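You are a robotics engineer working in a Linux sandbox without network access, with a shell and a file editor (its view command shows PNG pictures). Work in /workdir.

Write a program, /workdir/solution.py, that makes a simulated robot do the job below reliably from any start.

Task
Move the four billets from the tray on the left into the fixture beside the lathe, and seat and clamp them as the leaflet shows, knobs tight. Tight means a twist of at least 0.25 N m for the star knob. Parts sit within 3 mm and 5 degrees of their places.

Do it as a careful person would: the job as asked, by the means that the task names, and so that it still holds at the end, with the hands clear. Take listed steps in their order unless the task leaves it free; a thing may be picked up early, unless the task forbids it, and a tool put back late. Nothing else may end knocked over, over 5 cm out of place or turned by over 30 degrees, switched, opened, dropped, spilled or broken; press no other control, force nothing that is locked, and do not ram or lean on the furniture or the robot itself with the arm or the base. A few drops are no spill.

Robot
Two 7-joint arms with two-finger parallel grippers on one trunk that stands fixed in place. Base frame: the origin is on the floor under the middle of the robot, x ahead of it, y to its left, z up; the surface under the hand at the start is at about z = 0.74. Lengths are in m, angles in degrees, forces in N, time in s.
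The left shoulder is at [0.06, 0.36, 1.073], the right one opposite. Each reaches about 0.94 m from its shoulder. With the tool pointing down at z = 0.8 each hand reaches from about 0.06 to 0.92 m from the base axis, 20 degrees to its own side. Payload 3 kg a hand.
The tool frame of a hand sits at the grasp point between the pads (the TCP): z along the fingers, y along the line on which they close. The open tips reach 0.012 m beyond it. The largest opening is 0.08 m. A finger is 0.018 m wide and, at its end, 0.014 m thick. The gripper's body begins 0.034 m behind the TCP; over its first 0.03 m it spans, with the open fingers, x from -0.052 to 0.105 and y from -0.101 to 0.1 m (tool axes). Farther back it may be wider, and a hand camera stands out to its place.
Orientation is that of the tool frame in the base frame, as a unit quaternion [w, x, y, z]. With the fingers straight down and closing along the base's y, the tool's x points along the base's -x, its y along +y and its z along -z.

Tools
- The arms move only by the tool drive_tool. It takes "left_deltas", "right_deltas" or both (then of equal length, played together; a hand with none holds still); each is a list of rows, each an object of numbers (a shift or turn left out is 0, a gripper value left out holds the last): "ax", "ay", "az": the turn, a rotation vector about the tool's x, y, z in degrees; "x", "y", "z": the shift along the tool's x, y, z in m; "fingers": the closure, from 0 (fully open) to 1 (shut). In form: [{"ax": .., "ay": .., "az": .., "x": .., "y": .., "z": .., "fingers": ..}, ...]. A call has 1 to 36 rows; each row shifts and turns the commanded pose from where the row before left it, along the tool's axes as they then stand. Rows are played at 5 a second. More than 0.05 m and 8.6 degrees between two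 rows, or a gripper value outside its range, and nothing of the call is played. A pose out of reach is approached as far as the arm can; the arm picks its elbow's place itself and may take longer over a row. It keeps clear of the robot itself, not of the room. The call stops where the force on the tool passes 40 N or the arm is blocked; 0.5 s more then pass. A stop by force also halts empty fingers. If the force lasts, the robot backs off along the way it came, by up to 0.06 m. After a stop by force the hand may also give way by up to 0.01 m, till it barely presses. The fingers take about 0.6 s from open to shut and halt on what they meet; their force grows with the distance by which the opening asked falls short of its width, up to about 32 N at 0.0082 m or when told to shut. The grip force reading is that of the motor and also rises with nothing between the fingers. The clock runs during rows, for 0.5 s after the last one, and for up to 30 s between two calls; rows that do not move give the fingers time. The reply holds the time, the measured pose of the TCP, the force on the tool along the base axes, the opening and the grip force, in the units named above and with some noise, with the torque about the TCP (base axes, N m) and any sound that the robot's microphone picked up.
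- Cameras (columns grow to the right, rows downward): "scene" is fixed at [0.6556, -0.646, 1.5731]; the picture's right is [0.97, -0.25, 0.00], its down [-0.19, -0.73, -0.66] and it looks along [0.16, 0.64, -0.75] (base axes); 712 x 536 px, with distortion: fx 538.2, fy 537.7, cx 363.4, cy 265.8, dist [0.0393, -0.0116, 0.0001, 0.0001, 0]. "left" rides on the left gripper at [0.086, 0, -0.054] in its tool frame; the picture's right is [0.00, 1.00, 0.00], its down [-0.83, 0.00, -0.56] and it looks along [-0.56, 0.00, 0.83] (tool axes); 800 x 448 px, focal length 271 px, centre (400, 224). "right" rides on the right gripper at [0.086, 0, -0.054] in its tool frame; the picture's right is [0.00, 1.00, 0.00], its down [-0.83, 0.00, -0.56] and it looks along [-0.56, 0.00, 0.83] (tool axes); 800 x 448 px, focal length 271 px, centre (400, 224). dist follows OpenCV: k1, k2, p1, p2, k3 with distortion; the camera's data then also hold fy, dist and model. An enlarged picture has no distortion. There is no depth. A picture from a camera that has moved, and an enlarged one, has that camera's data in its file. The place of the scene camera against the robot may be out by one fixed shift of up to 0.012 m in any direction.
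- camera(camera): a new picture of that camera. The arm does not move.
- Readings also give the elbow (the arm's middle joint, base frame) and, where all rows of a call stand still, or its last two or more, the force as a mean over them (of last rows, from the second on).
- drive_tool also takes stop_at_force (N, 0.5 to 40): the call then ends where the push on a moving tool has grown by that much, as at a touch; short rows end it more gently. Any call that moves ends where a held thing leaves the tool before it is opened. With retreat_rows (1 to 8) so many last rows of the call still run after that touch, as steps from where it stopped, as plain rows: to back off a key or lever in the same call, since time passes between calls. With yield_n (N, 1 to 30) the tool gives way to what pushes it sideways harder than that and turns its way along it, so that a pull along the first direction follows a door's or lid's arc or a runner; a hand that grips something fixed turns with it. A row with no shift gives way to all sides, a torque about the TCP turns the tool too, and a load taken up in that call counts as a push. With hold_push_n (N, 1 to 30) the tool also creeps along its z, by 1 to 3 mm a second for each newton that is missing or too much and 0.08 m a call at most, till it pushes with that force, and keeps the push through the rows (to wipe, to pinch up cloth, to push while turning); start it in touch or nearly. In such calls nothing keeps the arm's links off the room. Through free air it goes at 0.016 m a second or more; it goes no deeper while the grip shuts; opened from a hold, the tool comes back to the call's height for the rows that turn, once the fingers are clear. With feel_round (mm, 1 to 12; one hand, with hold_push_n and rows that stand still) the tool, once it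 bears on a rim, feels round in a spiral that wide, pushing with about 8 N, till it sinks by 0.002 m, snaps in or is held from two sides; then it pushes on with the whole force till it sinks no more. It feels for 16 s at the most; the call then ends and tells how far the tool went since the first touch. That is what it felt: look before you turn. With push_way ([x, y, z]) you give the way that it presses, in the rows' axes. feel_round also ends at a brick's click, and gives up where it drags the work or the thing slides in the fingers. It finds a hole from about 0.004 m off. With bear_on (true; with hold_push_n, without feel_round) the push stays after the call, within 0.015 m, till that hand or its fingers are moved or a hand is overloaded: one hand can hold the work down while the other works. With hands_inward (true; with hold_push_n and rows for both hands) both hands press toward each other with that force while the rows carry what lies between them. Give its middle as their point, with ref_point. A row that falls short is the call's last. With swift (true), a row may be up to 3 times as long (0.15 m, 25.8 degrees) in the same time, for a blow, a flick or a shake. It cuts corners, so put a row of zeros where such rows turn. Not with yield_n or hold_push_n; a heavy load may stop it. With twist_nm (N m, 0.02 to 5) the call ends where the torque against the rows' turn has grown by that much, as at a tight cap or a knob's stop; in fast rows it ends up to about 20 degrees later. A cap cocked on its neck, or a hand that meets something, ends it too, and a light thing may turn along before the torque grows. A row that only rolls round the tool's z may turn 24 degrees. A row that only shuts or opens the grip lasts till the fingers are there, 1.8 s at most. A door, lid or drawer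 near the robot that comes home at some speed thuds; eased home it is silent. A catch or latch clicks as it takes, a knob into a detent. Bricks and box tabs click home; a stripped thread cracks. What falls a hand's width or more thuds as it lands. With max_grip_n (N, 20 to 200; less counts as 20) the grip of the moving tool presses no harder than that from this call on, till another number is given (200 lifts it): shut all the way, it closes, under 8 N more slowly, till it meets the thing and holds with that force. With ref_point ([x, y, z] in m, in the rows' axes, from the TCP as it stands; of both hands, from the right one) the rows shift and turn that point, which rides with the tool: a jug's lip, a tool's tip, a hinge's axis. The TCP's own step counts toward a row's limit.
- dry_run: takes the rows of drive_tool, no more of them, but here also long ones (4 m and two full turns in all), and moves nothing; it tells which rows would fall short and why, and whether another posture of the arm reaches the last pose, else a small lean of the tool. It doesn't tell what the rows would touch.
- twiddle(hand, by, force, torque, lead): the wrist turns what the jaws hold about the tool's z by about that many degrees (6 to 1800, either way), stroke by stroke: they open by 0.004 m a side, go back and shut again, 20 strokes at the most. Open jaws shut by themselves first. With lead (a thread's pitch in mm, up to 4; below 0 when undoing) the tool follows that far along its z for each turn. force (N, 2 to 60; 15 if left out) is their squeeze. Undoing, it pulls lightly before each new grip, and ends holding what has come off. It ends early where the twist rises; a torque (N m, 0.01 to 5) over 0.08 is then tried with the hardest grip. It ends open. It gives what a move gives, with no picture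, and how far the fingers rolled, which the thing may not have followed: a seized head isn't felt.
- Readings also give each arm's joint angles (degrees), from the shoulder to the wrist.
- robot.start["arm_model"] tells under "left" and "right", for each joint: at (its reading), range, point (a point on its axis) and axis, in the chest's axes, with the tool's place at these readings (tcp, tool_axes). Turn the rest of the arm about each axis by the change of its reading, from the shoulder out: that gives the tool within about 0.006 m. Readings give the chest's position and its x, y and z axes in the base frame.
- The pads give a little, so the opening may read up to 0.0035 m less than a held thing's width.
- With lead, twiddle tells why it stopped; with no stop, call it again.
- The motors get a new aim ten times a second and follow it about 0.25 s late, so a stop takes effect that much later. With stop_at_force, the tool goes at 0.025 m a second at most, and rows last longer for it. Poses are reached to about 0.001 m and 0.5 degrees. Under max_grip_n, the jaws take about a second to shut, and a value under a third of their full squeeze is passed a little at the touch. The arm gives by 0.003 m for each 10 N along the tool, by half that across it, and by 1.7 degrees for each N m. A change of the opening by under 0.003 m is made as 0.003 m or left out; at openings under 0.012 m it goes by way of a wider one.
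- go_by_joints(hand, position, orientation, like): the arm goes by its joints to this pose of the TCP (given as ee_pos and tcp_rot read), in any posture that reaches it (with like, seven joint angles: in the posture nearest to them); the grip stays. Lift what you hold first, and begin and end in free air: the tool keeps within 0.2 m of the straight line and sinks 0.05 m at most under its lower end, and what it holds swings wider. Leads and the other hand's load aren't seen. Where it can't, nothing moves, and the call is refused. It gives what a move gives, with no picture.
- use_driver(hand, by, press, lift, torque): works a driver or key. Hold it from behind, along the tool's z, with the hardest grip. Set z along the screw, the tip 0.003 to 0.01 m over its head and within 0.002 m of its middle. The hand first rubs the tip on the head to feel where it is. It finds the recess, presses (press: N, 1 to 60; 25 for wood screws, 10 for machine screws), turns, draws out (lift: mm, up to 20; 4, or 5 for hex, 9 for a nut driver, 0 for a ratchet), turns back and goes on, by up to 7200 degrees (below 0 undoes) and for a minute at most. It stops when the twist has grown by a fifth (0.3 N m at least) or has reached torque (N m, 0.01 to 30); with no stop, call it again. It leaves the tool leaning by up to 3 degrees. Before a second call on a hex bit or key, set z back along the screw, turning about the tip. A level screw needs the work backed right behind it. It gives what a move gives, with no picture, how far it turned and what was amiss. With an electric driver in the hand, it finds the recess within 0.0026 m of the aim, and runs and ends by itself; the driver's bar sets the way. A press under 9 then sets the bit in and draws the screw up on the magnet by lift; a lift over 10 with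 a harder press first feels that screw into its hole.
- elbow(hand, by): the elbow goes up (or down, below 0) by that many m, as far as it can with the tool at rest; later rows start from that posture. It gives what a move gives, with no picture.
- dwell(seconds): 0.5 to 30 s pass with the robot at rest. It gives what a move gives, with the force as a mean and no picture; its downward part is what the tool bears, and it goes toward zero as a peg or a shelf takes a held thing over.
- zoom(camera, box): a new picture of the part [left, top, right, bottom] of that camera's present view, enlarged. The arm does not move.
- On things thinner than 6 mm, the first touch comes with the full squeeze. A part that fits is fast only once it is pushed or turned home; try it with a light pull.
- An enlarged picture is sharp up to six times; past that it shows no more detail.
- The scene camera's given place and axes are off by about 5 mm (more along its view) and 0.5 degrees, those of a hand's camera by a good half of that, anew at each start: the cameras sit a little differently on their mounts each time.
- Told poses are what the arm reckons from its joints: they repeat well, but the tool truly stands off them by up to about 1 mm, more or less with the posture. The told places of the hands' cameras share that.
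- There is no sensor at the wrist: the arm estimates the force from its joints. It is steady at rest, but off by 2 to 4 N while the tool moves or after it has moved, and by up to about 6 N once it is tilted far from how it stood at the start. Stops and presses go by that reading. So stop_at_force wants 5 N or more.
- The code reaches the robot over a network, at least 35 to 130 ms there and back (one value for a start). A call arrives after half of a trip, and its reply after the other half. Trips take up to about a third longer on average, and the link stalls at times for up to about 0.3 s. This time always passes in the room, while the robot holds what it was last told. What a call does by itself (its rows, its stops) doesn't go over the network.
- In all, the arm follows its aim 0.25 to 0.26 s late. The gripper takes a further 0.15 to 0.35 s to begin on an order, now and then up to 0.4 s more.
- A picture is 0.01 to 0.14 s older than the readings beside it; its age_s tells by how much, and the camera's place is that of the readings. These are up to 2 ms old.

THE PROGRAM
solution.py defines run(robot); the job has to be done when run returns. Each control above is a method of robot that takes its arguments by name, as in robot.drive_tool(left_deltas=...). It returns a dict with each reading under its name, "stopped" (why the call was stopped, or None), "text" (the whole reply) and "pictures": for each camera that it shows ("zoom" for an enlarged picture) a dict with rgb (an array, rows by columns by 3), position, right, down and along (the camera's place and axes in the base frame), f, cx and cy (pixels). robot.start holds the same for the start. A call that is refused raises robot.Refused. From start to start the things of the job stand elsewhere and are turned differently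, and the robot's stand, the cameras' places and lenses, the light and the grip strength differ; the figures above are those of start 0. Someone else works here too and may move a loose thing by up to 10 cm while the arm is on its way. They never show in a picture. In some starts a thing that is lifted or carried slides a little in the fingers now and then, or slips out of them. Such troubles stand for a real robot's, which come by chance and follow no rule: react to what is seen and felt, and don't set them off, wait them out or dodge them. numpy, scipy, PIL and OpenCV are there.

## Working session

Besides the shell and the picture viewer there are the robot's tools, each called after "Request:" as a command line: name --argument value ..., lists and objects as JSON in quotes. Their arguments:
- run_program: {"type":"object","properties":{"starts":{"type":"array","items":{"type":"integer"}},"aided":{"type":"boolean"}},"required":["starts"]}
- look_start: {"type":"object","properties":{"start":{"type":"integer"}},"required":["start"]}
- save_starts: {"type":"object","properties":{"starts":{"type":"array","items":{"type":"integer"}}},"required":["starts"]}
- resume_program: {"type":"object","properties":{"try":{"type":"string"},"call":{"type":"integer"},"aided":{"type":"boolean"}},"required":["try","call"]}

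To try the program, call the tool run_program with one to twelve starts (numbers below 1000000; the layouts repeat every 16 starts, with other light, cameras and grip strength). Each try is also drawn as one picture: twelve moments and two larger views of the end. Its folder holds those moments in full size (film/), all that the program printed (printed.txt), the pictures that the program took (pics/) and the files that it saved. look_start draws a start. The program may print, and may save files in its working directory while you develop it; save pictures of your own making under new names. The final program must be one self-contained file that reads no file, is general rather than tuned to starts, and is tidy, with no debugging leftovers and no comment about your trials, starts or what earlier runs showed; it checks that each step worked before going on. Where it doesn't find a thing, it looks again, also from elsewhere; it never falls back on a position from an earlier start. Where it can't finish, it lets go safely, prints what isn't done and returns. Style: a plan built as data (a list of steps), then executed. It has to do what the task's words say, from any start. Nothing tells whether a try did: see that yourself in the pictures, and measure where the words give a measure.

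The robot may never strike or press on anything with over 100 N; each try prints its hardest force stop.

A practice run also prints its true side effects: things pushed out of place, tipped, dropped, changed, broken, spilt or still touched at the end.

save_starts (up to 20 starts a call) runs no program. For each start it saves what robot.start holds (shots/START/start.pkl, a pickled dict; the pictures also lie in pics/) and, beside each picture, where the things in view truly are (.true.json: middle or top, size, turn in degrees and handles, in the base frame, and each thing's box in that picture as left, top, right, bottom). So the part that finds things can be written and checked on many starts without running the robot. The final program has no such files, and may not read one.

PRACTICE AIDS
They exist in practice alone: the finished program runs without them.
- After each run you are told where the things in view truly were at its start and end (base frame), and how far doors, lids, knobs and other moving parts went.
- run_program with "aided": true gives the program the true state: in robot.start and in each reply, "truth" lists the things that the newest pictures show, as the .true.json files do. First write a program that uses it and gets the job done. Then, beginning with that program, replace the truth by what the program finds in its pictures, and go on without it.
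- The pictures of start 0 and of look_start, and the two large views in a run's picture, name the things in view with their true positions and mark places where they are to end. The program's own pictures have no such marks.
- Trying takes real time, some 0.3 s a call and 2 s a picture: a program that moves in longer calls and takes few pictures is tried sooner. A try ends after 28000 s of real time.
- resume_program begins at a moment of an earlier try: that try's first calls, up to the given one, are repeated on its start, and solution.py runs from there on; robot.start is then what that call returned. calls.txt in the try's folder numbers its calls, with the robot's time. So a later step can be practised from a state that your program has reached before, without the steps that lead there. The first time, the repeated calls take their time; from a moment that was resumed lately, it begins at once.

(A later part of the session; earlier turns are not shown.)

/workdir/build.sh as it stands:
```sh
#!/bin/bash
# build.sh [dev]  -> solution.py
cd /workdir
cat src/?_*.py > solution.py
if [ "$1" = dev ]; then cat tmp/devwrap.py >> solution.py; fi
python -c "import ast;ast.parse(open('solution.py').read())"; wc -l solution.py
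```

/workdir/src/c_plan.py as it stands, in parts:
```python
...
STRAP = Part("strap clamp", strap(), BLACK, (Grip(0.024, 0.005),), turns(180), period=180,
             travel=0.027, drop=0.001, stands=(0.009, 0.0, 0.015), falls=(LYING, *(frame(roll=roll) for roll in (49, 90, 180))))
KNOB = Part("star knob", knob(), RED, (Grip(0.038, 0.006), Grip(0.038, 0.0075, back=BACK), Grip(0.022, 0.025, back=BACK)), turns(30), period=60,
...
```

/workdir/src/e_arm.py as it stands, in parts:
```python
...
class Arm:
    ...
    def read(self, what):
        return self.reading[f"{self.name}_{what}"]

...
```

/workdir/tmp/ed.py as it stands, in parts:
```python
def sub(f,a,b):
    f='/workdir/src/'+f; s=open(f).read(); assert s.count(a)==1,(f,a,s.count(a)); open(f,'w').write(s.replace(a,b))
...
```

```bash
cd /workdir; cat tmp/devwrap.py; cat tmp/x1.py; cat tmp/mkres.py; cat tmp/mkdrop.sh; cat tmp/smoke.py; cat tmp/dev.py
```

```text
# ======================================================== DEV ONLY
import pickle as _pk, time as _tm, traceback as _tb
np.set_printoptions(suppress=True, linewidth=200, precision=1)
_T = open('trace.txt', 'w'); _S = open('looks.pkl', 'wb'); _G = dict(job=None, truth=[], t=0, calls=0, n=0, t0=_tm.time())
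def _log(*a): print(f"[{_G['calls']} {_G['t']:.0f}s {_tm.time()-_G['t0']:.0f}r]", *a, file=_T, flush=True)
def _p(pose): return f"{pose[:3,3]*1000} {angles(pose)}"
class _R:
    def __init__(s, r): s.r = r; s.start = r.start; s.Refused = r.Refused
    def __getattr__(s, k):
        def f(**kw):
            _G['calls'] += 1
            out = getattr(s.r, k)(**kw)
            _G['t'] = out.get('time', _G['t']); _G['truth'] = out.get('truth', _G['truth'])
            if out.get('stopped'): _log('   stop', k, out['stopped'][:150])
            if 'sound' in out or 'heard' in out.get('text', '') or 'thud' in out.get('text', ''): _log('   SOUND', out.get('sound') or out['text'][-200:])
            return out
        return f
def _truth(part, pose):
    c = apply(pose, (part.shape.skin.min(0) + part.shape.skin.max(0)) / 2)
    ts = [t for t in _G['truth'] if t['name'] == part.name]
    if not ts: return ''
    t = min(ts, key=lambda t: np.linalg.norm(t['centre'] - c))
    return f"err {(c - t['centre'])*1000} ttilt {t['tilt']}"
def _wrap(cls, name, after=None, before=None):
    old = getattr(cls, name)
    def new(self, *a, **k):
        if before: before(self, *a, **k)
        r = old(self, *a, **k)
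        if after: after(r, self, *a, **k)
        return r
    setattr(cls, name, new)
def _keep(r, arm, shot):
    b = _G['job'].bench; _G['n'] += 1
    meta = {k: v for k, v in shot.items() if k != 'rgb'}
    _pk.dump(dict(n=_G['n'], call=_G['calls'], hand=arm.name, meta=meta, png=cv2.imencode('.png', shot['rgb'])[1], mount=arm.mount, balance=arm.balance,
                  pose=arm.measured(), width=arm.read('grip_width'), fixture=arm.fixture, truth=_G['truth'],
                  load=arm.load and (arm.load.thing.part.name, arm.load.held),
                  things=b and [(t.part.name, t.pose, t.seated) for t in b.things]), _S); _S.flush()
_wrap(Arm, 'picture', _keep)
_wrap(Job, '__init__', lambda r, j, robot: _G.update(job=j))
_wrap(Job, 'calibrate', lambda r, j, arm, rough: _log('cal', arm.name, _p(arm.fixture), 'mount', arm.mount[:3, 3] * 1000, [round(likeness([p], FIXTURE, arm.fixture, []), 2) for p in r]))
def _stock(r, b, pictures, thorough):
    _log('stock', thorough, 'missing', [(p.name, b.missing(p)) for p in PARTS if b.missing(p)])
    for t in b.things:
        if not t.seated and (not thorough or id(t) not in _G.setdefault('known', {})): _G.setdefault('known', {})[id(t)] = t; _log('     ', t.part.name, _p(t.pose), f'lean {lean(t.pose):.0f}', _truth(t.part, t.pose))
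_wrap(Bench, 'take_stock', _stock)
def _chart(r, b, pictures): _pk.dump((b.cells, b.seen, b.bare, b.pale, b.clutter, b.boards), open('chart.pkl', 'wb'))
_wrap(Bench, 'chart', _chart)
def _move(j, m):
    pick, put = m.start @ inverse(m.held), m.target @ inverse(m.held)
    _log('MOVE', m.arm.name, m.thing.part.name, 'final' if m.final else 'relay', round(m.merit, 2), f'w{m.width*1000:.0f} lean {lean(m.start):.0f}>{lean(m.target):.0f}', 'pick', _p(pick), f'sl {m.arm.slack(pick)*1000:.0f}', 'put', _p(put), f'sl {m.arm.slack(put)*1000:.0f}')
_wrap(Job, 'take', lambda r, j, m: _log('  took', r, m.arm.read('grip_width'), m.arm.read('grasp_force')), _move)
_measure = measure
def measure(*a, **k):
    r = _measure(*a, **k); _G['score'] = r[0]; return r
_locate = locate
def locate(*a, **k):
    r = _locate(*a, **k); _G['score'] = r[0]; return r
_wrap(Job, 'check_on', lambda r, j, arm, t: _log('  on', f"{_G['score']:.2f}", _p(t.pose), _truth(t.part, t.pose)))
_wrap(Job, 'check_hold', lambda r, j, arm: _log('  hold', f"{_G['score']:.2f}", 'loc', r * 1000, 'shift', (arm.load.held - _G['held'])[:3, 3] * 1000, 'turn', Rotation.from_matrix((arm.load.held @ inverse(_G['held']))[:3, :3]).as_rotvec(degrees=True), _truth(arm.load.thing.part, arm.measured() @ arm.load.held)),
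      lambda j, arm: _G.update(held=arm.load.held))
_wrap(Arm, 'feel', lambda r, arm, goal, force: _log('  feel', force, 'left', (arm.measured()[:3, 3] - goal[:3, 3]) * 1000, 'F', np.array(arm.read('contact_force'))))
_wrap(Arm, 'pull_up', lambda r, arm, g, idle: _log('  pull_up', round(r, 2), 'idle', round(idle, 2), 'left', round(angles(arm.pose)[0] - angles(g)[0]), 'F', np.array(arm.read('contact_force')), arm.read('grasp_force')))
_wrap(Arm, 'start_afresh', None, lambda arm: hasattr(arm, 'pose') and _log('   afresh', (arm.measured() - arm.pose)[:3, 3] * 1000, turn_of(inverse(arm.pose) @ arm.measured())))
_wrap(Job, 'is_at', lambda r, j, arm, t, step: _log('  is_at', r, _p(inverse(step.seat(arm.fixture)) @ t.pose)))
def _ease0(arm, goal): _G['c0'] = _G['calls']; _G['n0'] = len(arm.line(arm.pose, goal, 0.0025))
_wrap(Arm, 'ease_down', lambda r, arm, goal: _log('  ease', r, 'probes', _G['calls'] - _G['c0'] - _G['n0'], 'left', (arm.measured()[:3, 3] - goal[:3, 3]) * 1000, 'cmd', (arm.pose[:3, 3] - goal[:3, 3]) * 1000), _ease0)
_print = print
def print(*a, **k):
    if k: return _print(*a, **k)
    _log('##', *a, f"(score {_G.get('score', 0):.2f})")
    if not str(a[0]).startswith('done'): _print(*a)
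_run = run
def run(robot):
    _pk.dump(dict(arm_model=robot.start['arm_model']), open('model.pkl', 'wb'))
    try: _run(_R(robot))
    except SystemExit: pass
    except Exception: _log(_tb.format_exc()); _print(_tb.format_exc()[-900:])
    _print(f"calls {_G['calls']} pics {_G['n']} sim {_G['t']:.0f}s real {_tm.time() - _G['t0']:.0f}s cpu {_tm.process_time():.0f}s mem {__import__('resource').getrusage(0).ru_maxrss // 1024}")
def experiment(job):
    R=job.arms[0]; b=job.bench
    b.things=[t for t in b.things if t.part is not STRAP or t.seated]
    at=np.array([0.812,-0.278,0.752])
    th=Thing(STRAP,b.resting(STRAP,at,frame(heading=113.5,roll=90))); b.things.append(th)
    def find(at,h):
        p=job.view(R,at,(0.2,0,0))
        poses=[b.resting(STRAP,at,frame(heading=h+d,roll=r)) for r in (36,-36,90,-90,180) for d in steps(30,6)]
        s,th.pose=locate([p],STRAP.shape,poses,grid(*[steps(.05,.002)]*2),[],looseness(STRAP,False))
        _print('found',round(s,2),_p(th.pose),_truth(STRAP,th.pose))
    def pick(roll,height,opening):
        mid=apply(th.pose,[0,0,-.007]); h,_,r=angles(th.pose)
        if abs(wrapped(h-20))>90: h,r=wrapped(h+180),-r
        g=frame((*mid[:2],b.level+height),h,0,roll*np.sign(r))
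        g=moved(g,(mid[2]-g[2,3])*(UP-g[:3,2]/g[2,2]))
        R.set_fingers(opening); job.go(R,moved(g,.05*g[:3,2])); R.travel((g,.03))
        w=R.set_fingers(0); _print('pick roll',roll,'r',round(r),'w',w,'F',R.read('contact_force'),'gap',round(b.gap(Hand(opening),g,np.zeros((0,3))),4))
        R.travel((raised(g,.06),.06)); job.robot.dwell(seconds=6); R.drive([{}]*2)
        p=R.look(); hand=R.measured(); held=inverse(g)@th.pose
        s,pose=locate([p],STRAP.shape,[hand@frame(roll=k)@held for k in steps(60,4)],grid([0],steps(.006,.001),steps(.006,.001))@hand[:3,:3].T,[],[.002]*3+[4,4,4])
        _print('  held',R.read('grip_width'),round(s,2),'was',_p(held),'is',_p(inverse(hand)@pose),_truth(STRAP,pose))
        return np.sign(r)
    def put(roll,w,extra=.006):
        g=frame((.66,-.29,.8),0,0,roll); g[2,3]+=extra-b.gap(Hand(w+.03),g,np.zeros((0,3)))
        R.travel((raised(R.pose,.03),.08),(raised(g,.05),.15),(g,.05)); _print('put roll',roll,'tcp h',round(g[2,3]-b.level,3),R.read('joint angles'))
        R.set_fingers(w+.03); R.travel((moved(R.pose,.06*R.pose[:3,2]),.06))
        find(np.array([.66,-.29,.752]),0)
    find(at,113)
    s=pick(0,.026,.03); put(-42*s,.014)
    s=pick(20,.018,.042); put(70*s,.024)
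    r=abs(angles(th.pose)[2])
    s=pick(0,.026 if 60<r<120 else .014,.042); put(70*s,.014)
    r=abs(angles(th.pose)[2])
    s=pick(0,.026 if 60<r<120 else .014,.042); put(-70,.024)
    raise SystemExit
# mkres.py RUN CALL [expfile] -> solution.py that resumes with the job's state as of the last picture before CALL
import sys,pickle,base64,subprocess,zlib,glob
run,call=sys.argv[1],int(sys.argv[2])
f=open(f'/workdir/runs/{run}/looks.pkl','rb'); last={}; things=None; ln=None
while True:
    try: l=pickle.load(f)
    except EOFError: break
    if l['call']<=call: last[l['hand']]=l; ln=l
lay=int(run.split('start')[1].split('_')[0])%16
mf=glob.glob(f'/workdir/runs/{run}/model.pkl')
st=pickle.load(open(mf[0] if mf else f'/workdir/shots/{lay}/start.pkl','rb'))
state=dict(model=st['arm_model'],arms={h:(l['mount'],l['balance'],l['fixture']) for h,l in last.items()},things=ln['things'],chart=pickle.load(open(f'/workdir/runs/{run}/chart.pkl','rb')))
subprocess.run(['/workdir/build.sh','dev'])
s=open('/workdir/solution.py').read()
s+=f'''
import base64 as _b, zlib as _z
_ST=_pk.loads(_z.decompress(_b.b64decode({base64.b64encode(zlib.compress(pickle.dumps(state)))!r})))
PN={{p.name:p for p in PARTS}}
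def _restore(job):
    for a in job.arms: a.mount,a.balance,a.fixture=_ST['arms'][a.name]
    b=job.bench=Bench(job.arms[1].fixture)
    b.things=[Thing(PN[n],p,s) for n,p,s in _ST['things']]
    _,b.seen,b.bare,b.pale,b.clutter,b.boards=_ST['chart']
def experiment(job): pass
def _prep(job):
    _restore(job); experiment(job)
Job.prepare=_prep
_run2=run
def run(robot):
    robot.start.setdefault('arm_model',_ST['model'])
    _run2(robot)
class Enough(BaseException): pass
'''
if len(sys.argv)>3: s+=open(sys.argv[3]).read()
open('/workdir/solution.py','w').write(s)
#!/bin/bash
cd /workdir; ./build.sh dev; echo "DROP_P=dict(bush=$1,billet=$2,clamp=$3,knob=$4); DROP_MAX=${5:-6}" >> solution.py; cat tmp/drop.py >> solution.py
# runs solution.py against a stub robot until the first picture is asked for
import pickle,os,numpy as np
os.makedirs('/tmp/smoke',exist_ok=True); os.chdir('/tmp/smoke')
class Done(BaseException): pass
class Stub:
    class Refused(Exception): pass
    def __init__(s): s.start=pickle.load(open('/workdir/shots/3/start.pkl','rb')); s.n=0
    def drive_tool(s,**k):
        s.n+=1
        if s.n>1: raise Done
        return dict(s.start,stopped=None)
g={'__name__':'sol'}; exec(open('/workdir/solution.py').read(),g)
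try: g['run'](Stub())
except Done: print('smoke ok')
import pickle,time,sys,glob
exec(''.join(open(f).read() for f in sorted(glob.glob('/workdir/src/?_*.py'))))
np.set_printoptions(suppress=True,linewidth=200,precision=2)
def pic(l,mount=np.eye(4),bal=np.full(3,1/255)): return Picture(l['pic'],mount,bal,(Hand(l['width']).in_view,l['pose']))
def draw(p,items,zoom=1,crop=None):
    im=(255*(p.rgb/255.)**0.6).astype(np.uint8)
    im=cv2.resize(im,None,fx=zoom,fy=zoom,interpolation=cv2.INTER_CUBIC)
    for shape,pose,screens in items:
        pts,_=p.edges(shape,pose,screens)
        for u,v in (p.project(apply(pose,pts))+.5)*zoom-.5: cv2.circle(im,(int(round(u)),int(round(v))),1 if zoom>1 else 0,(0,255,0),-1)
    if crop:
        c=(p.project(apply(items[0][1],[0,0,-.012]))*zoom).astype(int); w,h=crop
        im=cv2.getRectSubPix(im,(w,h),(float(c[0]),float(c[1])))
    return im
def save(ims,cols,name='a'):
    while len(ims)%cols: ims.append(0*ims[0])
    cv2.imwrite(f'/workdir/tmp/{name}.png',np.vstack([np.hstack(ims[i:i+cols]) for i in range(0,len(ims),cols)])[:,:,::-1])
PN={p.name:p for p in PARTS}
def tpose(t): return frame((*t['centre'][:2],t['foot_top_z'][1]),t['yaw']+(-15 if 'knob' in t['name'] else 90))
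class Fake:
    def __init__(s,st): s.start=st

def looks(run):
    f=open((glob.glob(f'/workdir/runs/{run}/looks.pkl') or glob.glob(f'/workdir/runs/{run}*/looks.pkl'))[0] if not run.endswith('pkl') else run,'rb'); out={}
    while True:
        try: l=pickle.load(f)
        except EOFError: return out
        out[l['call']]=l
def lpic(l):
    shot=dict(l['meta'],rgb=cv2.imdecode(l['png'],1))
    return Picture(shot,l['mount'],l['balance'],(Hand(l['width']).in_view,l['pose']))
def lbench(l):
    b=Bench(l['fixture']); b.things=[Thing(PN[n],p,s) for n,p,s in l['things']]; return b
```

```bash
cd /workdir; ls tmp runs; cat tmp/t17.py; cat tmp/t12.py; cat tmp/ed.py; df -h /workdir | tail -1
```

```text
runs:
002_start0
003_start0
004_start0
005_start0
006_start0
007_start0
008_start0
009_start0
010_start0
011_start0
012_start0
012_start1
012_start2
012_start3
012_start4
012_start5
013_start16
014_start16
015_start16
016_start16
017_start16
018_start16
019_start32
019_start33
019_start35
019_start38
019_start41
019_start44
020_start3
021_start3
022_start3
022_start9
023_start48
023_start49
023_start52
023_start55
023_start59
023_start60
024_start59
025_start48
026_start48
027_start66
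027_start69
027_start70
027_start72
027_start74
027_start77
027_start78
027_start79
028_start16
030_start1
030_start10
030_start12
030_start15
030_start3
030_start5
030_start6
030_start7
031_start12
032_start12

tmp:
a.png
b.png
base0.py
cal0.pkl
chart32.pkl
chart32.png
chart33.pkl
chart33.png
chart35.pkl
chart35.png
chart38.pkl
chart38.png
chart41.pkl
chart41.png
chart44.pkl
chart44.png
col.pkl
dev.py
devwrap.py
drop.py
drops.py
e1.py
e2.py
ed.py
exp1.py
exp10.py
exp11.py
exp2.py
exp3.py
exp4.py
exp5.py
exp6.py
exp7.py
exp8.py
exp9.py
exp_base.py
fit.py
fit2.py
h.py
kin.py
m0.png
m1.png
m16.pkl
m2.png
m3.png
mkdrop.sh
mkres.py
mounts.pkl
o.png
o1.txt
old_c_arm.py
ortho.py
smoke.py
t1.py
t10.py
t11.py
t12.py
t13.py
t14.py
t15.py
t16.py
t17.py
t18.py
t2.py
t3.py
t4.py
t5.py
t6.py
t7.py
t8.py
t9.py
v1.py
v2.py
v3.py
v4.py
v5.py
v6.py
v7.py
x1.py
# replays thorough stock-taking: t17.py RUN[:call] ...
exec(open('/workdir/tmp/dev.py').read())
import re
np.set_printoptions(precision=0)
for a in sys.argv[1:]:
    run,*only=a.split(':'); L=looks(run); cs=sorted(L); tr=open(f'/workdir/runs/{run}/trace.txt').read()
    for c in map(int,re.findall(r'\[(\d+) [^\]]*\] stock True',tr)):
        if only and str(c) not in only: continue
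        ls=[L[k] for k in cs[cs.index(c)-1:cs.index(c)+1]]; ps=[lpic(l) for l in ls]; b=lbench(ls[-1])
        _,b.seen,b.bare,b.pale,b.clutter,b.boards=pickle.load(open(f'/workdir/runs/{run}/chart.pkl','rb'))
        truth={tuple(t['centre']):t for l in L.values() if abs(l['call']-c)<9 and l['call']>=ls[0]['call'] for t in l['truth'] if t['name'] in PN}
        def match(t): return min([(np.linalg.norm(x['centre']-apply(t.pose,t.part.shape.middle)),x['tilt']) for x in truth.values() if x['name']==t.part.name],default=(9,0))
        b.things=[t for t in b.things if t.seated or match(t)[0]<.012]; old=list(b.things)
        t0=time.time(); b.take_stock(ps,True)
        out=[f"{'OK ' if match(t)[0]<.012 else 'FALSE'} {t.part.name} {likeness(ps,t.part.shape,t.pose,b.screens(t)):.2f} {t.pose[:3,3]*1000} lean {lean(t.pose):.0f}/{match(t)[1]} e{match(t)[0]*1000:.0f}" for t in b.things if t not in old]
        for p in PARTS:
            if b.missing(p): out.append(f"MISSING {p.name} "+str([(x['centre'],x['tilt'],[int(q.shows(np.array([x['centre']]),[])[0]) for q in ps]) for x in truth.values() if x['name']==p.name and not any(np.linalg.norm(x['centre']-apply(t.pose,p.shape.middle))<.012 for t in b.things)]))
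        print(run,c,f'{time.time()-t0:.0f}s',*out,flush=True)
# righting plans for fallen parts at random places
exec(open('/workdir/tmp/t10.py').read().split("if __name__")[0])
rng=np.random.default_rng(int(sys.argv[1]))
for step in [PLAN[i] for i in map(int,sys.argv[2].split(','))]:
  for posture in step.part.falls:
    for k in range(int(sys.argv[3])):
        job=setup(rng.choice([0,1,3,6,9,12])); b=job.bench; job.w=0
        for s in PLAN[:PLAN.index(step)]:
            if s.action=='seat':
                t=next(t for t in b.things if t.part is s.part and not t.seated); t.pose=s.seat(b.fixture); t.seated=True
        loose=[t for t in b.things if t.part is step.part and not t.seated]
        th=loose[0]
        for t in loose[1:]: b.things.remove(t)
        while True:
            spot=th.pose[:3,3]+[*rng.normal(0,.035,2),0]
            pose=b.resting(th.part,spot,frame(heading=rng.uniform(0,360))@posture)
            if b.gap(th.part.shape,raised(pose,.004),np.vstack([b.obstacles(th),b.clutter]))>0.002 and pose[2,3]<.83: break
        th.pose=pose; out=[]; take=job.take
        def tk(m):
            job.w=m.width; pick=m.start@inverse(m.held); put=m.target@inverse(m.held)
            out.append(f"{m.arm.name[0]}{'' if m.final else '*'}{m.merit:.2f} w{m.width*1000:.0f} {angles(pick)[1]:.0f}>{angles(put)[1]:.0f};")
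            return take(m)
        job.take=tk; t=time.time()
        try:
            for k in range(5):
                if job.seat(step): break
            else: out.append('LOOP')
        except Trouble as e: out.append(f'<{e}>')
        print(step.place,step.part.name[:11],f'lean {lean(posture):.0f}',spot[:2].round(2),f'h{bearing(pose[:3,2]):.0f}',*out,f'{time.time()-t:.0f}s',flush=True)
def sub(f,a,b):
    f='/workdir/src/'+f; s=open(f).read(); assert s.count(a)==1,(f,a,s.count(a)); open(f,'w').write(s.replace(a,b))
def between(f,a,b,new):
    f='/workdir/src/'+f; s=open(f).read(); i=s.index(a); j=s.index(b,i) if b else len(s); open(f,'w').write(s[:i]+new+s[j:])
/dev/vda        252G  3.5G   78G   5% /
```

```bash
cd /workdir; python - <<'E'
exec(open('tmp/ed.py').read())
sub('c_plan.py','(49, 90, 180)','(36, 90, 180)')
E
./build.sh dev; python tmp/smoke.py
```

```text
1394 solution.py
smoke ok
```

Request:
run_program --starts '[96,97,98,99,100,101,102,103,104,105]'

```text
start 96: the program ran to its end; ended at 1247 s after 634 calls; force stops 0; side effects: none; picture: runs/033_start96/film.png
truly, at the start (base frame, m): black seat bush middle [0.667, 0.09, 0.754], turned -76.0 degrees; long aluminium billet middle [0.754, 0.39, 0.781], turned -77.0 degrees; black seat bush middle [0.815, 0.157, 0.754], turned -118.0 degrees; long aluminium billet middle [0.858, 0.326, 0.781], turned -77.0 degrees; strap clamp middle [0.82, -0.298, 0.759], turned -77.0 degrees; bronze seat bush middle [0.721, 0.197, 0.754], turned -86.0 degrees; short brass billet middle [0.774, 0.306, 0.775], turned -77.0 degrees; bronze seat bush middle [0.917, 0.168, 0.754], turned -96.0 degrees; short brass billet middle [0.838, 0.41, 0.775], turned -77.0 degrees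; strap clamp middle [0.836, -0.367, 0.759], turned -77.0 degrees; star knob middle [0.63, -0.232, 0.753], turned -57.0 degrees; star knob middle [0.765, -0.219, 0.753], turned -89.0 degrees; strap rest middle [0.828, -0.333, 0.748], turned -77.0 degrees
truly, at the end (base frame, m): black seat bush middle [0.829, 0.0, 0.766], turned -166.0 degrees; long aluminium billet middle [0.829, 0.0, 0.789], turned -76.0 degrees; black seat bush middle [0.732, -0.001, 0.766], turned -149.0 degrees; long aluminium billet middle [0.732, -0.001, 0.789], turned -106.0 degrees; strap clamp middle [0.78, -0.1, 0.817], turned -90.0 degrees; bronze seat bush middle [0.828, -0.1, 0.766], turned -148.0 degrees; short brass billet middle [0.733, -0.1, 0.782], turned -121.0 degrees; bronze seat bush middle [0.732, -0.1, 0.766], turned -97.0 degrees; short brass billet middle [0.828, -0.1, 0.782], turned 167.0 degrees; strap clamp middle [0.78, 0.0, 0.83], turned -90.0 degrees; star knob middle [0.78, -0.1, 0.841], turned 0.0 degrees; star knob middle [0.78, 0.0, 0.854], turned -108.0 degrees; blue billet tray middle [0.806, 0.358, 0.75], turned -77.0 degrees
seat the far right bronze seat bush: the left arm stopped in row 4 (left hand): the held thing left the tool; the commanded pose is now the measured one
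seat the far right short brass billet: the left arm stopped in row 4 (left hand): the held thing left the tool; the commanded pose is now the measured one
seat the right star knob: the right arm stopped in row 5 (right hand): the held thing left the tool; the commanded pose is now the measured one
calls 634 pics 67 sim 1246s real 1422s cpu 86s mem 274

start 97: the program ran to its end; ended at 1132 s after 611 calls; force stops 0; side effects: none; picture: runs/033_start97/film.png
truly, at the start (base frame, m): black seat bush middle [0.636, 0.155, 0.754], turned -96.0 degrees; long aluminium billet middle [0.709, 0.404, 0.781], turned -119.0 degrees; black seat bush middle [0.839, 0.167, 0.754], turned -92.0 degrees; long aluminium billet middle [0.743, 0.287, 0.781], turned -119.0 degrees; strap clamp middle [0.811, -0.262, 0.759], turned -69.0 degrees; bronze seat bush middle [0.71, 0.139, 0.754], turned -89.0 degrees; short brass billet middle [0.667, 0.329, 0.775], turned -119.0 degrees; bronze seat bush middle [0.891, 0.096, 0.754], turned -96.0 degrees; short brass billet middle [0.784, 0.363, 0.775], turned -119.0 degrees; strap clamp middle [0.836, -0.327, 0.759], turned -69.0 degrees; star knob middle [0.676, -0.253, 0.753], turned -80.0 degrees; star knob middle [0.696, -0.41, 0.753], turned -54.0 degrees; strap rest middle [0.823, -0.295, 0.748], turned -69.0 degrees; blue billet tray middle [0.726, 0.346, 0.75], turned -119.0 degrees
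truly, at the end (base frame, m): black seat bush middle [0.732, -0.001, 0.766], turned -126.0 degrees; long aluminium billet middle [0.829, 0.0, 0.789], turned -118.0 degrees; black seat bush middle [0.828, 0.0, 0.766], turned -94.0 degrees; long aluminium billet middle [0.732, -0.001, 0.789], turned -89.0 degrees; strap clamp middle [0.78, -0.1, 0.817], turned -90.0 degrees; bronze seat bush middle [0.828, -0.1, 0.766], turned -134.0 degrees; short brass billet middle [0.828, -0.1, 0.782], turned -179.0 degrees; bronze seat bush middle [0.732, -0.1, 0.766], turned -67.0 degrees; short brass billet middle [0.732, -0.1, 0.782], turned -164.0 degrees; strap clamp middle [0.78, 0.0, 0.83], turned -90.0 degrees; star knob middle [0.78, 0.0, 0.854], turned -108.0 degrees; star knob middle [0.78, -0.1, 0.841], turned -47.0 degrees; blue billet tray middle [0.726, 0.346, 0.75], turned -119.0 degrees
seat the far right bronze seat bush: the right arm stopped in row 5 (right hand): the held thing left the tool; the commanded pose is now the measured one
calls 611 pics 58 sim 1132s real 1313s cpu 55s mem 274

start 98: the program ran to its end; ended at 1122 s after 633 calls; force stops 0; side effects: none; picture: runs/033_start98/film.png
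truly, at the start (base frame, m): black seat bush middle [0.631, 0.185, 0.754], turned -88.0 degrees; long aluminium billet middle [0.709, 0.417, 0.781], turned -122.0 degrees; black seat bush middle [0.827, 0.157, 0.754], turned -82.0 degrees; long aluminium billet middle [0.737, 0.299, 0.781], turned -122.0 degrees; strap clamp middle [0.788, -0.27, 0.759], turned -100.0 degrees; bronze seat bush middle [0.709, 0.181, 0.754], turned -102.0 degrees; short brass billet middle [0.663, 0.344, 0.775], turned -122.0 degrees; bronze seat bush middle [0.918, 0.181, 0.754], turned -109.0 degrees; short brass billet middle [0.782, 0.372, 0.775], turned -122.0 degrees; strap clamp middle [0.777, -0.339, 0.759], turned -100.0 degrees; star knob middle [0.666, -0.263, 0.753], turned -81.0 degrees; star knob middle [0.619, -0.363, 0.753], turned -76.0 degrees; blue billet tray middle [0.723, 0.358, 0.75], turned -122.0 degrees
truly, at the end (base frame, m): black seat bush middle [0.732, 0.0, 0.766], turned -118.0 degrees; long aluminium billet middle [0.828, 0.0, 0.789], turned -121.0 degrees; black seat bush middle [0.828, 0.0, 0.766], turned -22.0 degrees; long aluminium billet middle [0.731, 0.0, 0.789], turned -92.0 degrees; strap clamp middle [0.779, -0.1, 0.817], turned -90.0 degrees; bronze seat bush middle [0.828, -0.101, 0.766], turned -164.0 degrees; short brass billet middle [0.828, -0.101, 0.782], turned 178.0 degrees; bronze seat bush middle [0.732, -0.1, 0.766], turned -110.0 degrees; short brass billet middle [0.732, -0.1, 0.782], turned -166.0 degrees; strap clamp middle [0.78, -0.001, 0.83], turned -90.0 degrees; star knob middle [0.78, 0.0, 0.854], turned -109.0 degrees; star knob middle [0.78, -0.1, 0.841], turned -110.0 degrees; blue billet tray middle [0.723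, 0.358, 0.75], turned -122.0 degrees; strap rest middle [0.783, -0.304, 0.748], turned -100.0 degrees
calls 633 pics 57 sim 1122s real 1339s cpu 55s mem 272

start 99: the program ran to its end; ended at 1113 s after 590 calls; force stops 0; side effects: none; picture: runs/033_start99/film.png
truly, at the start (base frame, m): black seat bush middle [0.63, 0.158, 0.754], turned -83.0 degrees; long aluminium billet middle [0.717, 0.347, 0.781], turned -53.0 degrees; black seat bush middle [0.804, 0.125, 0.754], turned -105.0 degrees; long aluminium billet middle [0.837, 0.33, 0.781], turned -53.0 degrees; strap clamp middle [0.784, -0.31, 0.759], turned -82.0 degrees; bronze seat bush middle [0.605, 0.03, 0.754], turned -116.0 degrees; short brass billet middle [0.769, 0.278, 0.775], turned -53.0 degrees; bronze seat bush middle [0.891, 0.117, 0.754], turned -116.0 degrees; short brass billet middle [0.786, 0.399, 0.775], turned -53.0 degrees; strap clamp middle [0.793, -0.379, 0.759], turned -82.0 degrees; star knob middle [0.616, -0.195, 0.753], turned -95.0 degrees; star knob middle [0.705, -0.248, 0.753], turned -67.0 degrees; blue billet tray middle [0.777, 0.339, 0.75], turned -53.0 degrees
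truly, at the end (base frame, m): black seat bush middle [0.828, 0.0, 0.766], turned -173.0 degrees; long aluminium billet middle [0.829, 0.0, 0.789], turned -53.0 degrees; black seat bush middle [0.732, 0.0, 0.766], turned -75.0 degrees; long aluminium billet middle [0.733, 0.0, 0.789], turned -22.0 degrees; strap clamp middle [0.779, -0.1, 0.817], turned -90.0 degrees; bronze seat bush middle [0.828, -0.1, 0.766], turned 140.0 degrees; short brass billet middle [0.732, -0.101, 0.782], turned -38.0 degrees; bronze seat bush middle [0.732, -0.1, 0.766], turned -101.0 degrees; short brass billet middle [0.828, -0.1, 0.782], turned -173.0 degrees; strap clamp middle [0.78, 0.0, 0.83], turned -90.0 degrees; star knob middle [0.78, 0.0, 0.854], turned -109.0 degrees; star knob middle [0.78, -0.1, 0.841], turned -106.0 degrees; blue billet tray middle [0.777, 0.338, 0.75], turned -53.0 degrees; strap rest middle [0.789, -0.344, 0.748], turned -82.0 degrees
calls 590 pics 55 sim 1113s real 1315s cpu 55s mem 272

start 100: the program ran to its end; ended at 1099 s after 608 calls; force stops 0; side effects: none; picture: runs/033_start100/film.png
truly, at the start (base frame, m): black seat bush middle [0.604, 0.143, 0.754], turned -71.0 degrees; long aluminium billet middle [0.711, 0.399, 0.781], turned -126.0 degrees; black seat bush middle [0.74, 0.15, 0.754], turned -65.0 degrees; long aluminium billet middle [0.729, 0.279, 0.781], turned -126.0 degrees; strap clamp middle [0.854, -0.326, 0.759], turned -127.0 degrees; bronze seat bush middle [0.619, 0.043, 0.754], turned -96.0 degrees; short brass billet middle [0.66, 0.33, 0.775], turned -126.0 degrees; bronze seat bush middle [0.915, 0.172, 0.754], turned -126.0 degrees; short brass billet middle [0.78, 0.348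, 0.775], turned -126.0 degrees; strap clamp middle [0.813, -0.382, 0.759], turned -127.0 degrees; star knob middle [0.658, -0.213, 0.753], turned -53.0 degrees; star knob middle [0.621, -0.347, 0.753], turned -97.0 degrees; strap rest middle [0.834, -0.354, 0.748], turned -127.0 degrees; blue billet tray middle [0.72, 0.339, 0.75], turned -126.0 degrees
truly, at the end (base frame, m): black seat bush middle [0.828, 0.0, 0.766], turned -12.0 degrees; long aluminium billet middle [0.829, 0.0, 0.789], turned -127.0 degrees; black seat bush middle [0.732, 0.0, 0.766], turned -96.0 degrees; long aluminium billet middle [0.732, 0.0, 0.789], turned -97.0 degrees; strap clamp middle [0.78, -0.1, 0.817], turned -90.0 degrees; bronze seat bush middle [0.828, -0.1, 0.766], turned 162.0 degrees; short brass billet middle [0.828, -0.101, 0.782], turned 173.0 degrees; bronze seat bush middle [0.732, -0.1, 0.766], turned -126.0 degrees; short brass billet middle [0.732, -0.1, 0.782], turned -172.0 degrees; strap clamp middle [0.78, 0.0, 0.83], turned -90.0 degrees; star knob middle [0.78, -0.1, 0.841], turned -106.0 degrees; star knob middle [0.78, 0.0, 0.854], turned -108.0 degrees; blue billet tray middle [0.72, 0.339, 0.75], turned -126.0 degrees
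calls 608 pics 55 sim 1099s real 1303s cpu 57s mem 274

start 101: the program ran to its end; ended at 1150 s after 615 calls; force stops 0; side effects: none; picture: runs/033_start101/film.png
truly, at the start (base frame, m): black seat bush middle [0.596, 0.122, 0.754], turned -85.0 degrees; long aluminium billet middle [0.737, 0.374, 0.781], turned -114.0 degrees; black seat bush middle [0.804, 0.144, 0.754], turned -83.0 degrees; long aluminium billet middle [0.781, 0.26, 0.781], turned -114.0 degrees; strap clamp middle [0.804, -0.24, 0.759], turned -63.0 degrees; bronze seat bush middle [0.709, 0.123, 0.754], turned -108.0 degrees; short brass billet middle [0.702, 0.295, 0.775], turned -114.0 degrees; bronze seat bush middle [0.896, 0.148, 0.754], turned -96.0 degrees; short brass billet middle [0.816, 0.339, 0.775], turned -114.0 degrees; strap clamp middle [0.835, -0.302, 0.759], turned -63.0 degrees; star knob middle [0.648, -0.223, 0.753], turned -112.0 degrees; star knob middle [0.787, -0.412, 0.753], turned -117.0 degrees; blue billet tray middle [0.759, 0.317, 0.75], turned -114.0 degrees; strap rest middle [0.819, -0.271, 0.748], turned -63.0 degrees
truly, at the end (base frame, m): black seat bush middle [0.829, 0.0, 0.766], turned -9.0 degrees; long aluminium billet middle [0.829, 0.0, 0.789], turned -114.0 degrees; black seat bush middle [0.732, -0.001, 0.766], turned 7.0 degrees; long aluminium billet middle [0.733, -0.001, 0.789], turned -83.0 degrees; strap clamp middle [0.78, -0.1, 0.817], turned -90.0 degrees; bronze seat bush middle [0.828, -0.1, 0.766], turned -153.0 degrees; short brass billet middle [0.828, -0.1, 0.782], turned -174.0 degrees; bronze seat bush middle [0.732, -0.1, 0.766], turned -81.0 degrees; short brass billet middle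 [0.732, -0.1, 0.782], turned -159.0 degrees; strap clamp middle [0.78, 0.0, 0.83], turned -90.0 degrees; star knob middle [0.78, 0.0, 0.854], turned -108.0 degrees; star knob middle [0.78, -0.1, 0.841], turned -146.0 degrees; blue billet tray middle [0.759, 0.317, 0.75], turned -114.0 degrees
seat the far left black seat bush: the black seat bush is not where it should be
seat the left star knob: the right arm stopped in row 6 (right hand): the held thing left the tool; the commanded pose is now the measured one
calls 615 pics 61 sim 1150s real 1376s cpu 63s mem 274

start 102: the program ran to its end; ended at 1093 s after 593 calls; force stops 0; side effects: none; picture: runs/033_start102/film.png
truly, at the start (base frame, m): black seat bush middle [0.607, 0.145, 0.754], turned -111.0 degrees; long aluminium billet middle [0.691, 0.364, 0.781], turned -77.0 degrees; black seat bush middle [0.814, 0.154, 0.754], turned -82.0 degrees; long aluminium billet middle [0.794, 0.299, 0.781], turned -77.0 degrees; strap clamp middle [0.848, -0.247, 0.759], turned -82.0 degrees; bronze seat bush middle [0.731, 0.117, 0.754], turned -102.0 degrees; short brass billet middle [0.71, 0.28, 0.775], turned -77.0 degrees; bronze seat bush middle [0.899, 0.169, 0.754], turned -68.0 degrees; short brass billet middle [0.775, 0.383, 0.775], turned -77.0 degrees; strap clamp middle [0.857, -0.317, 0.759], turned -82.0 degrees; star knob middle [0.719, -0.253, 0.753], turned -72.0 degrees; star knob middle [0.634, -0.247, 0.753], turned -115.0 degrees; blue billet tray middle [0.742, 0.332, 0.75], turned -77.0 degrees; strap rest middle [0.853, -0.282, 0.748], turned -82.0 degrees
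truly, at the end (base frame, m): black seat bush middle [0.828, 0.0, 0.766], turned -51.0 degrees; long aluminium billet middle [0.828, 0.0, 0.789], turned -77.0 degrees; black seat bush middle [0.732, 0.0, 0.766], turned -112.0 degrees; long aluminium billet middle [0.732, -0.001, 0.789], turned -47.0 degrees; strap clamp middle [0.779, -0.1, 0.817], turned -90.0 degrees; bronze seat bush middle [0.828, -0.1, 0.766], turned -133.0 degrees; short brass billet middle [0.828, -0.101, 0.782], turned -136.0 degrees; bronze seat bush middle [0.732, -0.1, 0.766], turned -53.0 degrees; short brass billet middle [0.732, -0.1, 0.782], turned -122.0 degrees; strap clamp middle [0.78, 0.0, 0.83], turned -90.0 degrees; star knob middle [0.78, 0.0, 0.854], turned -173.0 degrees; star knob middle [0.78, -0.1, 0.841], turned -164.0 degrees; blue billet tray middle [0.742, 0.332, 0.75], turned -77.0 degrees
calls 593 pics 55 sim 1093s real 1294s cpu 54s mem 273

start 103: the program ran to its end; ended at 1073 s after 587 calls; force stops 0; side effects: none; picture: runs/033_start103/film.png
truly, at the start (base frame, m): black seat bush middle [0.612, 0.128, 0.754], turned -126.0 degrees; long aluminium billet middle [0.762, 0.347, 0.781], turned -96.0 degrees; black seat bush middle [0.782, 0.119, 0.754], turned -106.0 degrees; long aluminium billet middle [0.839, 0.253, 0.781], turned -96.0 degrees; strap clamp middle [0.898, -0.308, 0.759], turned -124.0 degrees; bronze seat bush middle [0.617, 0.015, 0.754], turned -97.0 degrees; short brass billet middle [0.754, 0.262, 0.775], turned -96.0 degrees; bronze seat bush middle [0.877, 0.142, 0.754], turned -84.0 degrees; short brass billet middle [0.847, 0.339, 0.775], turned -96.0 degrees; strap clamp middle [0.859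, -0.366, 0.759], turned -124.0 degrees; star knob middle [0.751, -0.285, 0.753], turned -53.0 degrees; star knob middle [0.588, -0.323, 0.753], turned -95.0 degrees; blue billet tray middle [0.8, 0.3, 0.75], turned -96.0 degrees
truly, at the end (base frame, m): black seat bush middle [0.828, 0.0, 0.766], turned 144.0 degrees; long aluminium billet middle [0.828, 0.0, 0.789], turned -95.0 degrees; black seat bush middle [0.732, 0.0, 0.766], turned -77.0 degrees; long aluminium billet middle [0.732, 0.0, 0.789], turned -125.0 degrees; strap clamp middle [0.78, -0.1, 0.817], turned -90.0 degrees; bronze seat bush middle [0.828, -0.1, 0.766], turned 158.0 degrees; short brass billet middle [0.732, -0.1, 0.782], turned -80.0 degrees; bronze seat bush middle [0.732, -0.1, 0.766], turned -70.0 degrees; short brass billet middle [0.828, -0.1, 0.782], turned 145.0 degrees; strap clamp middle [0.78, 0.0, 0.83], turned -90.0 degrees; star knob middle [0.78, -0.1, 0.841], turned -43.0 degrees; star knob middle [0.78, 0.0, 0.854], turned -108.0 degrees
calls 587 pics 55 sim 1073s real 1234s cpu 49s mem 272

start 104: the program ran to its end; ended at 1148 s after 607 calls; force stops 0; side effects: none; picture: runs/033_start104/film.png
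truly, at the start (base frame, m): black seat bush middle [0.713, 0.168, 0.754], turned -92.0 degrees; long aluminium billet middle [0.649, 0.388, 0.781], turned -66.0 degrees; black seat bush middle [0.789, 0.125, 0.754], turned -101.0 degrees; long aluminium billet middle [0.762, 0.343, 0.781], turned -66.0 degrees; strap clamp middle [0.873, -0.259, 0.759], turned -119.0 degrees; bronze seat bush middle [0.629, 0.067, 0.754], turned -113.0 degrees; short brass billet middle [0.683, 0.309, 0.775], turned -66.0 degrees; bronze seat bush middle [0.892, 0.195, 0.754], turned -55.0 degrees; short brass billet middle [0.727, 0.422, 0.775], turned -66.0 degrees; strap clamp middle [0.84, -0.32, 0.759], turned -119.0 degrees; star knob middle [0.62, -0.179, 0.753], turned -64.0 degrees; star knob middle [0.68, -0.375, 0.753], turned -113.0 degrees; blue billet tray middle [0.705, 0.365, 0.75], turned -66.0 degrees
truly, at the end (base frame, m): black seat bush middle [0.732, 0.0, 0.766], turned -58.0 degrees; long aluminium billet middle [0.829, 0.0, 0.789], turned -67.0 degrees; black seat bush middle [0.828, 0.0, 0.766], turned -26.0 degrees; long aluminium billet middle [0.731, 0.0, 0.789], turned -36.0 degrees; strap clamp middle [0.781, -0.1, 0.817], turned -90.0 degrees; bronze seat bush middle [0.828, -0.1, 0.766], turned 143.0 degrees; short brass billet middle [0.732, -0.101, 0.782], turned -52.0 degrees; bronze seat bush middle [0.732, -0.1, 0.766], turned -15.0 degrees; short brass billet middle [0.828, -0.101, 0.782], turned 173.0 degrees; strap clamp middle [0.78, 0.0, 0.83], turned -90.0 degrees; star knob middle [0.78, 0.0, 0.854], turned -101.0 degrees; star knob middle [0.78, -0.1, 0.841], turned -109.0 degrees; blue billet tray middle [0.705, 0.365, 0.75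], turned -66.0 degrees
seat the near right bronze seat bush: the bronze seat bush is not where it should be
calls 607 pics 58 sim 1148s real 1332s cpu 52s mem 274

start 105: the program ran to its end; ended at 1102 s after 617 calls; force stops 0; side effects: none; picture: runs/033_start105/film.png
truly, at the start (base frame, m): black seat bush middle [0.627, 0.124, 0.754], turned -103.0 degrees; long aluminium billet middle [0.72, 0.38, 0.781], turned -98.0 degrees; black seat bush middle [0.803, 0.158, 0.754], turned -91.0 degrees; long aluminium billet middle [0.793, 0.283, 0.781], turned -98.0 degrees; strap clamp middle [0.812, -0.282, 0.759], turned -89.0 degrees; bronze seat bush middle [0.716, 0.145, 0.754], turned -58.0 degrees; short brass billet middle [0.708, 0.295, 0.775], turned -98.0 degrees; bronze seat bush middle [0.885, 0.141, 0.754], turned -113.0 degrees; short brass billet middle [0.805, 0.368, 0.775], turned -98.0 degrees; strap clamp middle [0.814, -0.352, 0.759], turned -89.0 degrees; star knob middle [0.625, -0.135, 0.753], turned -108.0 degrees; star knob middle [0.653, -0.243, 0.753], turned -62.0 degrees; blue billet tray middle [0.757, 0.331, 0.75], turned -98.0 degrees; strap rest middle [0.813, -0.317, 0.748], turned -89.0 degrees
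truly, at the end (base frame, m): black seat bush middle [0.828, 0.0, 0.766], turned -43.0 degrees; long aluminium billet middle [0.828, 0.0, 0.789], turned -98.0 degrees; black seat bush middle [0.732, 0.0, 0.766], turned -122.0 degrees; long aluminium billet middle [0.733, 0.0, 0.789], turned -68.0 degrees; strap clamp middle [0.78, -0.101, 0.817], turned -91.0 degrees; bronze seat bush middle [0.828, -0.1, 0.766], turned -118.0 degrees; short brass billet middle [0.829, -0.101, 0.782], turned -143.0 degrees; bronze seat bush middle [0.732, -0.1, 0.766], turned -99.0 degrees; short brass billet middle [0.732, -0.1, 0.782], turned -143.0 degrees; strap clamp middle [0.78, -0.001, 0.83], turned -90.0 degrees; star knob middle [0.78, -0.1, 0.841], turned -168.0 degrees; star knob middle [0.78, 0.0, 0.854], turned -110.0 degrees; blue billet tray middle [0.757, 0.331, 0.75], turned -98.0 degrees
calls 617 pics 55 sim 1102s real 1342s cpu 53s mem 273
```

```bash
cd /workdir; cp solution.py tmp/sol_033_dev.py; cp -r src tmp/src_033; grep -h "pull_up" runs/033_*/trace.txt | cut -c1-120; for r in 96 97 101 104; do echo == $r; grep -A9 -E "left the tool;.*score|not where" runs/033_start$r/trace.txt | cut -c1-200 | grep -v "  ease\|feel" ; done
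```

```text
[459 802s 966r]   pull_up 0.76 idle -0.12 left 36 F [ 1.7 -2.3  0.2] 24.8
[602 1087s 1292r]   pull_up 0.71 idle 0.04 left 24 F [ 1.8 -2.   0. ] 24.9
[461 843s 1007r]   pull_up 0.88 idle 0.08 left 39 F [-7.4 -4.2  2.8] 41.7
[610 1138s 1363r]   pull_up 0.87 idle 0.05 left 15 F [-3.4 -0.9 -0.4] 42.0
[450 791s 949r]   pull_up 0.65 idle -0.08 left 36 F [-13.1   4.6   2.9] 44.7
[587 1082s 1283r]   pull_up 0.6 idle -0.02 left 40 F [-1.6  2.2  3.2] 43.8
[445 786s 937r]   pull_up 0.65 idle -0.19 left 43 F [4.1 2.5 1.5] 39.6
[582 1061s 1222r]   pull_up 0.6 idle -0.18 left 39 F [2.2 2.6 1.4] 39.9
[364 620s 732r]   pull_up 0.2 idle -0.27 left 0 F [ 5.  -1.5 -0.2] 29.4
[453 829s 958r]   pull_up 0.63 idle -0.24 left 45 F [-1.9  0.4  2.7] 29.1
[601 1136s 1319r]   pull_up 0.75 idle 0.05 left 21 F [-5.5 -3.   0.7] 26.4
[461 790s 974r]   pull_up 0.66 idle 0.08 left 15 F [-4.5 -1.4  0.7] 33.4
[611 1089s 1329r]   pull_up 0.78 idle 0.13 left 24 F [-5.7 -0.7  0.5] 33.0
[468 868s 995r]   pull_up 0.66 idle -0.09 left 40 F [-1.5  1.1  3.2] 29.9
[629 1235s 1411r]   pull_up 0.63 idle 0.1 left 42 F [-1.6 -0.2  1.5] 29.8
[461 827s 952r]   pull_up 0.64 idle 0.02 left 40 F [ 2.8  0.1 -0.7] 26.0
[606 1122s 1303r]   pull_up 0.78 idle -0.12 left 24 F [-3.1  0.3  0.6] 23.1
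[473 812s 983r]   pull_up 0.75 idle -0.01 left 12 F [-4.7 -2.2 -3. ] 21.9
[627 1110s 1329r]   pull_up 0.52 idle 0.02 left 0 F [ 0.8  0.7 -2.1] 22.0
[445 811s 973r]   pull_up 0.69 idle 0.04 left 39 F [-0.9  0.4  0.5] 24.3
[585 1102s 1306r]   pull_up 0.63 idle 0.24 left 24 F [ 3.8  0.3 -0.3] 22.0
== 96
[87 191s 277r] ## seat the far right bronze seat bush: the left arm stopped in row 4 (left hand): the held thing left the tool; the commanded pose is now the measured one (score 0.79)
[94 208s 289r] stock True missing []
[94 208s 289r]       bronze seat bush [ 612.5 -101.3  766.9] [0. 0. 0.] lean 0 
[94 208s 290r] MOVE right bronze seat bush final 0.25 w52 lean 0>0 pick [ 612.5 -101.3  768.9] [45. 10.  0.] sl 216 put [828.6 -99.2 785.7] [-0. 10.  0.] sl 21
[97 215s 296r]   on 0.82 [ 612.4 -101.3  768.3] [45. -0.  0.] 
[101 222s 300r]   took True 0.051 30.4
[103 227s 307r]   hold 0.78 loc [-0.1 -0.   0.8] shift [0.7 0.1 0.9] turn [-0.1 -0.   0. ] 
[116 240s 322r]   on 0.81 [828.6 -99.6 780.4] [-0.  0.  0.] 
--
[208 387s 484r] ## seat the far right short brass billet: the left arm stopped in row 4 (left hand): the held thing left the tool; the commanded pose is now the measured one (score 0.85)
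[215 404s 496r] stock True missing []
[215 404s 496r]       short brass billet [610.7 -96.1 802.2] [0. 0. 0.] lean 0 
[215 404s 497r] MOVE right short brass billet final 0.67 w30 lean 0>0 pick [610.7 -96.1 794.2] [45. 10.  0.] sl 221 put [828.6 -99.2 805.7] [-0. 10.  0.] sl 24
[218 410s 501r]   on 0.82 [610.9 -96.2 802.5] [45. -0.  0.] 
[223 417s 507r]   took True 0.0295 30.1
[225 423s 514r]   hold 0.82 loc [ 0.1 -0.2  0.1] shift [ 0.6  0.2 -0.3] turn [ 0.   0.3 -0. ] 
[244 441s 534r]   on 0.76 [829.  -99.  813.9] [-0.  0.  0.] 
--
[482 896s 1016r] ## seat the right star knob: the right arm stopped in row 5 (right hand): the held thing left the tool; the commanded pose is now the measured one (score 0.85)
[489 915s 1047r] stock True missing [('star knob', 1)]
[493 939s 1076r] stock True missing []
[493 939s 1076r]       star knob [ 654.8 -243.1  764. ] [ 44.  -11.4  34.2] lean 36 
[493 939s 1076r] MOVE right star knob final 0.3 w38 lean 36>0 pick [ 651.8 -241.3  759.2] [-21.5   0.6   5.9] sl 204 put [780.6 -99.2 855.7] [60. 36.  0.] sl 116
[496 960s 1091r]   on 0.72 [ 656.4 -244.3  764.8] [ 43.2 -20.8  49.5] 
[496 960s 1091r]   took False 0.0524 0.0
[496 960s 1091r] MOVE right star knob final 0.46 w38 lean 53>0 pick [ 652.2 -241.9  761.2] [-29.9 -22.6   0. ] sl 129 put [780.6 -99.2 855.7] [60. 30.  0.] sl 108
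[499 963s 1094r]   on 0.74 [ 657.1 -244.5  763.4] [-10.7 -51.3  15. ] 
== 97
[86 179s 255r] ## seat the far right bronze seat bush: the right arm stopped in row 5 (right hand): the held thing left the tool; the commanded pose is now the measured one (score 0.76)
[93 194s 268r] stock True missing []
[93 194s 268r]       bronze seat bush [714.6 136.8 768.5] [0. 0. 0.] lean 0 
[93 194s 268r] MOVE right bronze seat bush final 0.13 w52 lean 0>0 pick [714.6 136.8 770.5] [45. 12.  0.] sl 16 put [ 828.1 -100.4  784.4] [-0.2 12.   0. ] sl 28
[97 208s 279r]   on 0.77 [714.4 135.8 767.1] [45.  0.  0.] 
[100 214s 283r]   took True 0.0518 25.9
[102 222s 293r]   hold 0.77 loc [0.  0.4 0.4] shift [ 0.5  0.2 -0.3] turn [ 0.2 -0.  -0. ] 
[115 234s 308r]   on 0.76 [ 828.2 -100.2  778.9] [-0.2  0.   0. ] 
== 101
[35 102s 195r] ## seat the far left black seat bush: the black seat bush is not where it should be (score 0.18)
[41 116s 208r] stock True missing []
[41 116s 208r]       black seat bush [641.3 157.  767.2] [0. 0. 0.] lean 0 
[41 116s 213r] MOVE left black seat bush final 0.07 w52 lean 0>0 pick [641.3 157.  769.2] [-75.  18.   0.] sl 210 put [828.2   0.5 785.9] [ 0.1 18.   0. ] sl 4
[44 128s 221r]   on 0.78 [641.6 156.5 768.2] [-75.  -0.   0.] 
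[47 134s 226r]   took True 0.0512 42.0
[49 140s 235r]   hold 0.80 loc [ 0.2 -0.1  0.9] shift [1.7 0.4 0.1] turn [-0.2  0.3  0.1] 
[60 151s 247r]   on 0.73 [829.3   0.4 780.1] [0.1 0.  0. ] 
--
[321 548s 679r] ## seat the left star knob: the right arm stopped in row 6 (right hand): the held thing left the tool; the commanded pose is now the measured one (score 0.87)
[328 564s 692r] stock True missing []
[328 564s 692r]       star knob [ 654.6 -225.6  765.7] [-3.6  0.   0. ] lean 0 
[328 564s 692r] MOVE right star knob final 0.71 w38 lean 0>0 pick [ 654.6 -225.6  759.7] [26.4  8.   0. ] sl 211 put [780.9  -0.3 867.4] [59.8  8.   0. ] sl 25
[331 570s 699r]   on 0.84 [ 655.1 -225.3  766.5] [56.4  0.  -0. ] 
[334 576s 703r]   took True 0.0374 42.0
[336 582s 712r]   hold 0.83 loc [0. 0. 0.] shift [ 0.4 -0.7 -0. ] turn [ 0.1 -0.  -0. ] 
[346 593s 727r]   on 0.87 [780.8  -0.1 874.8] [29.3  0.   0. ] 
== 104
[97 207s 280r] ## seat the near right bronze seat bush: the bronze seat bush is not where it should be (score 0.42)
[103 222s 293r] stock True missing []
[103 222s 293r]       bronze seat bush [828.2 200.7 767.5] [0. 0. 0.] lean 0 
[103 222s 293r] MOVE left bronze seat bush final 0.26 w52 lean 0>0 pick [828.2 200.7 769.5] [-75.  12.   0.] sl 32 put [731.9 -99.8 785.8] [-30.  12.   0.] sl 26
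[106 229s 300r]   on 0.81 [828.  200.5 768. ] [-75.   0.   0.] 
[111 237s 306r]   took True 0.0512 28.6
[113 244s 314r]   hold 0.79 loc [-0.3  0.1  0.6] shift [0.3 0.4 0.1] turn [-0.1  0.2  0. ] 
[125 256s 329r]   on 0.90 [731.7 -99.5 780.1] [0. 0. 0.] 
```

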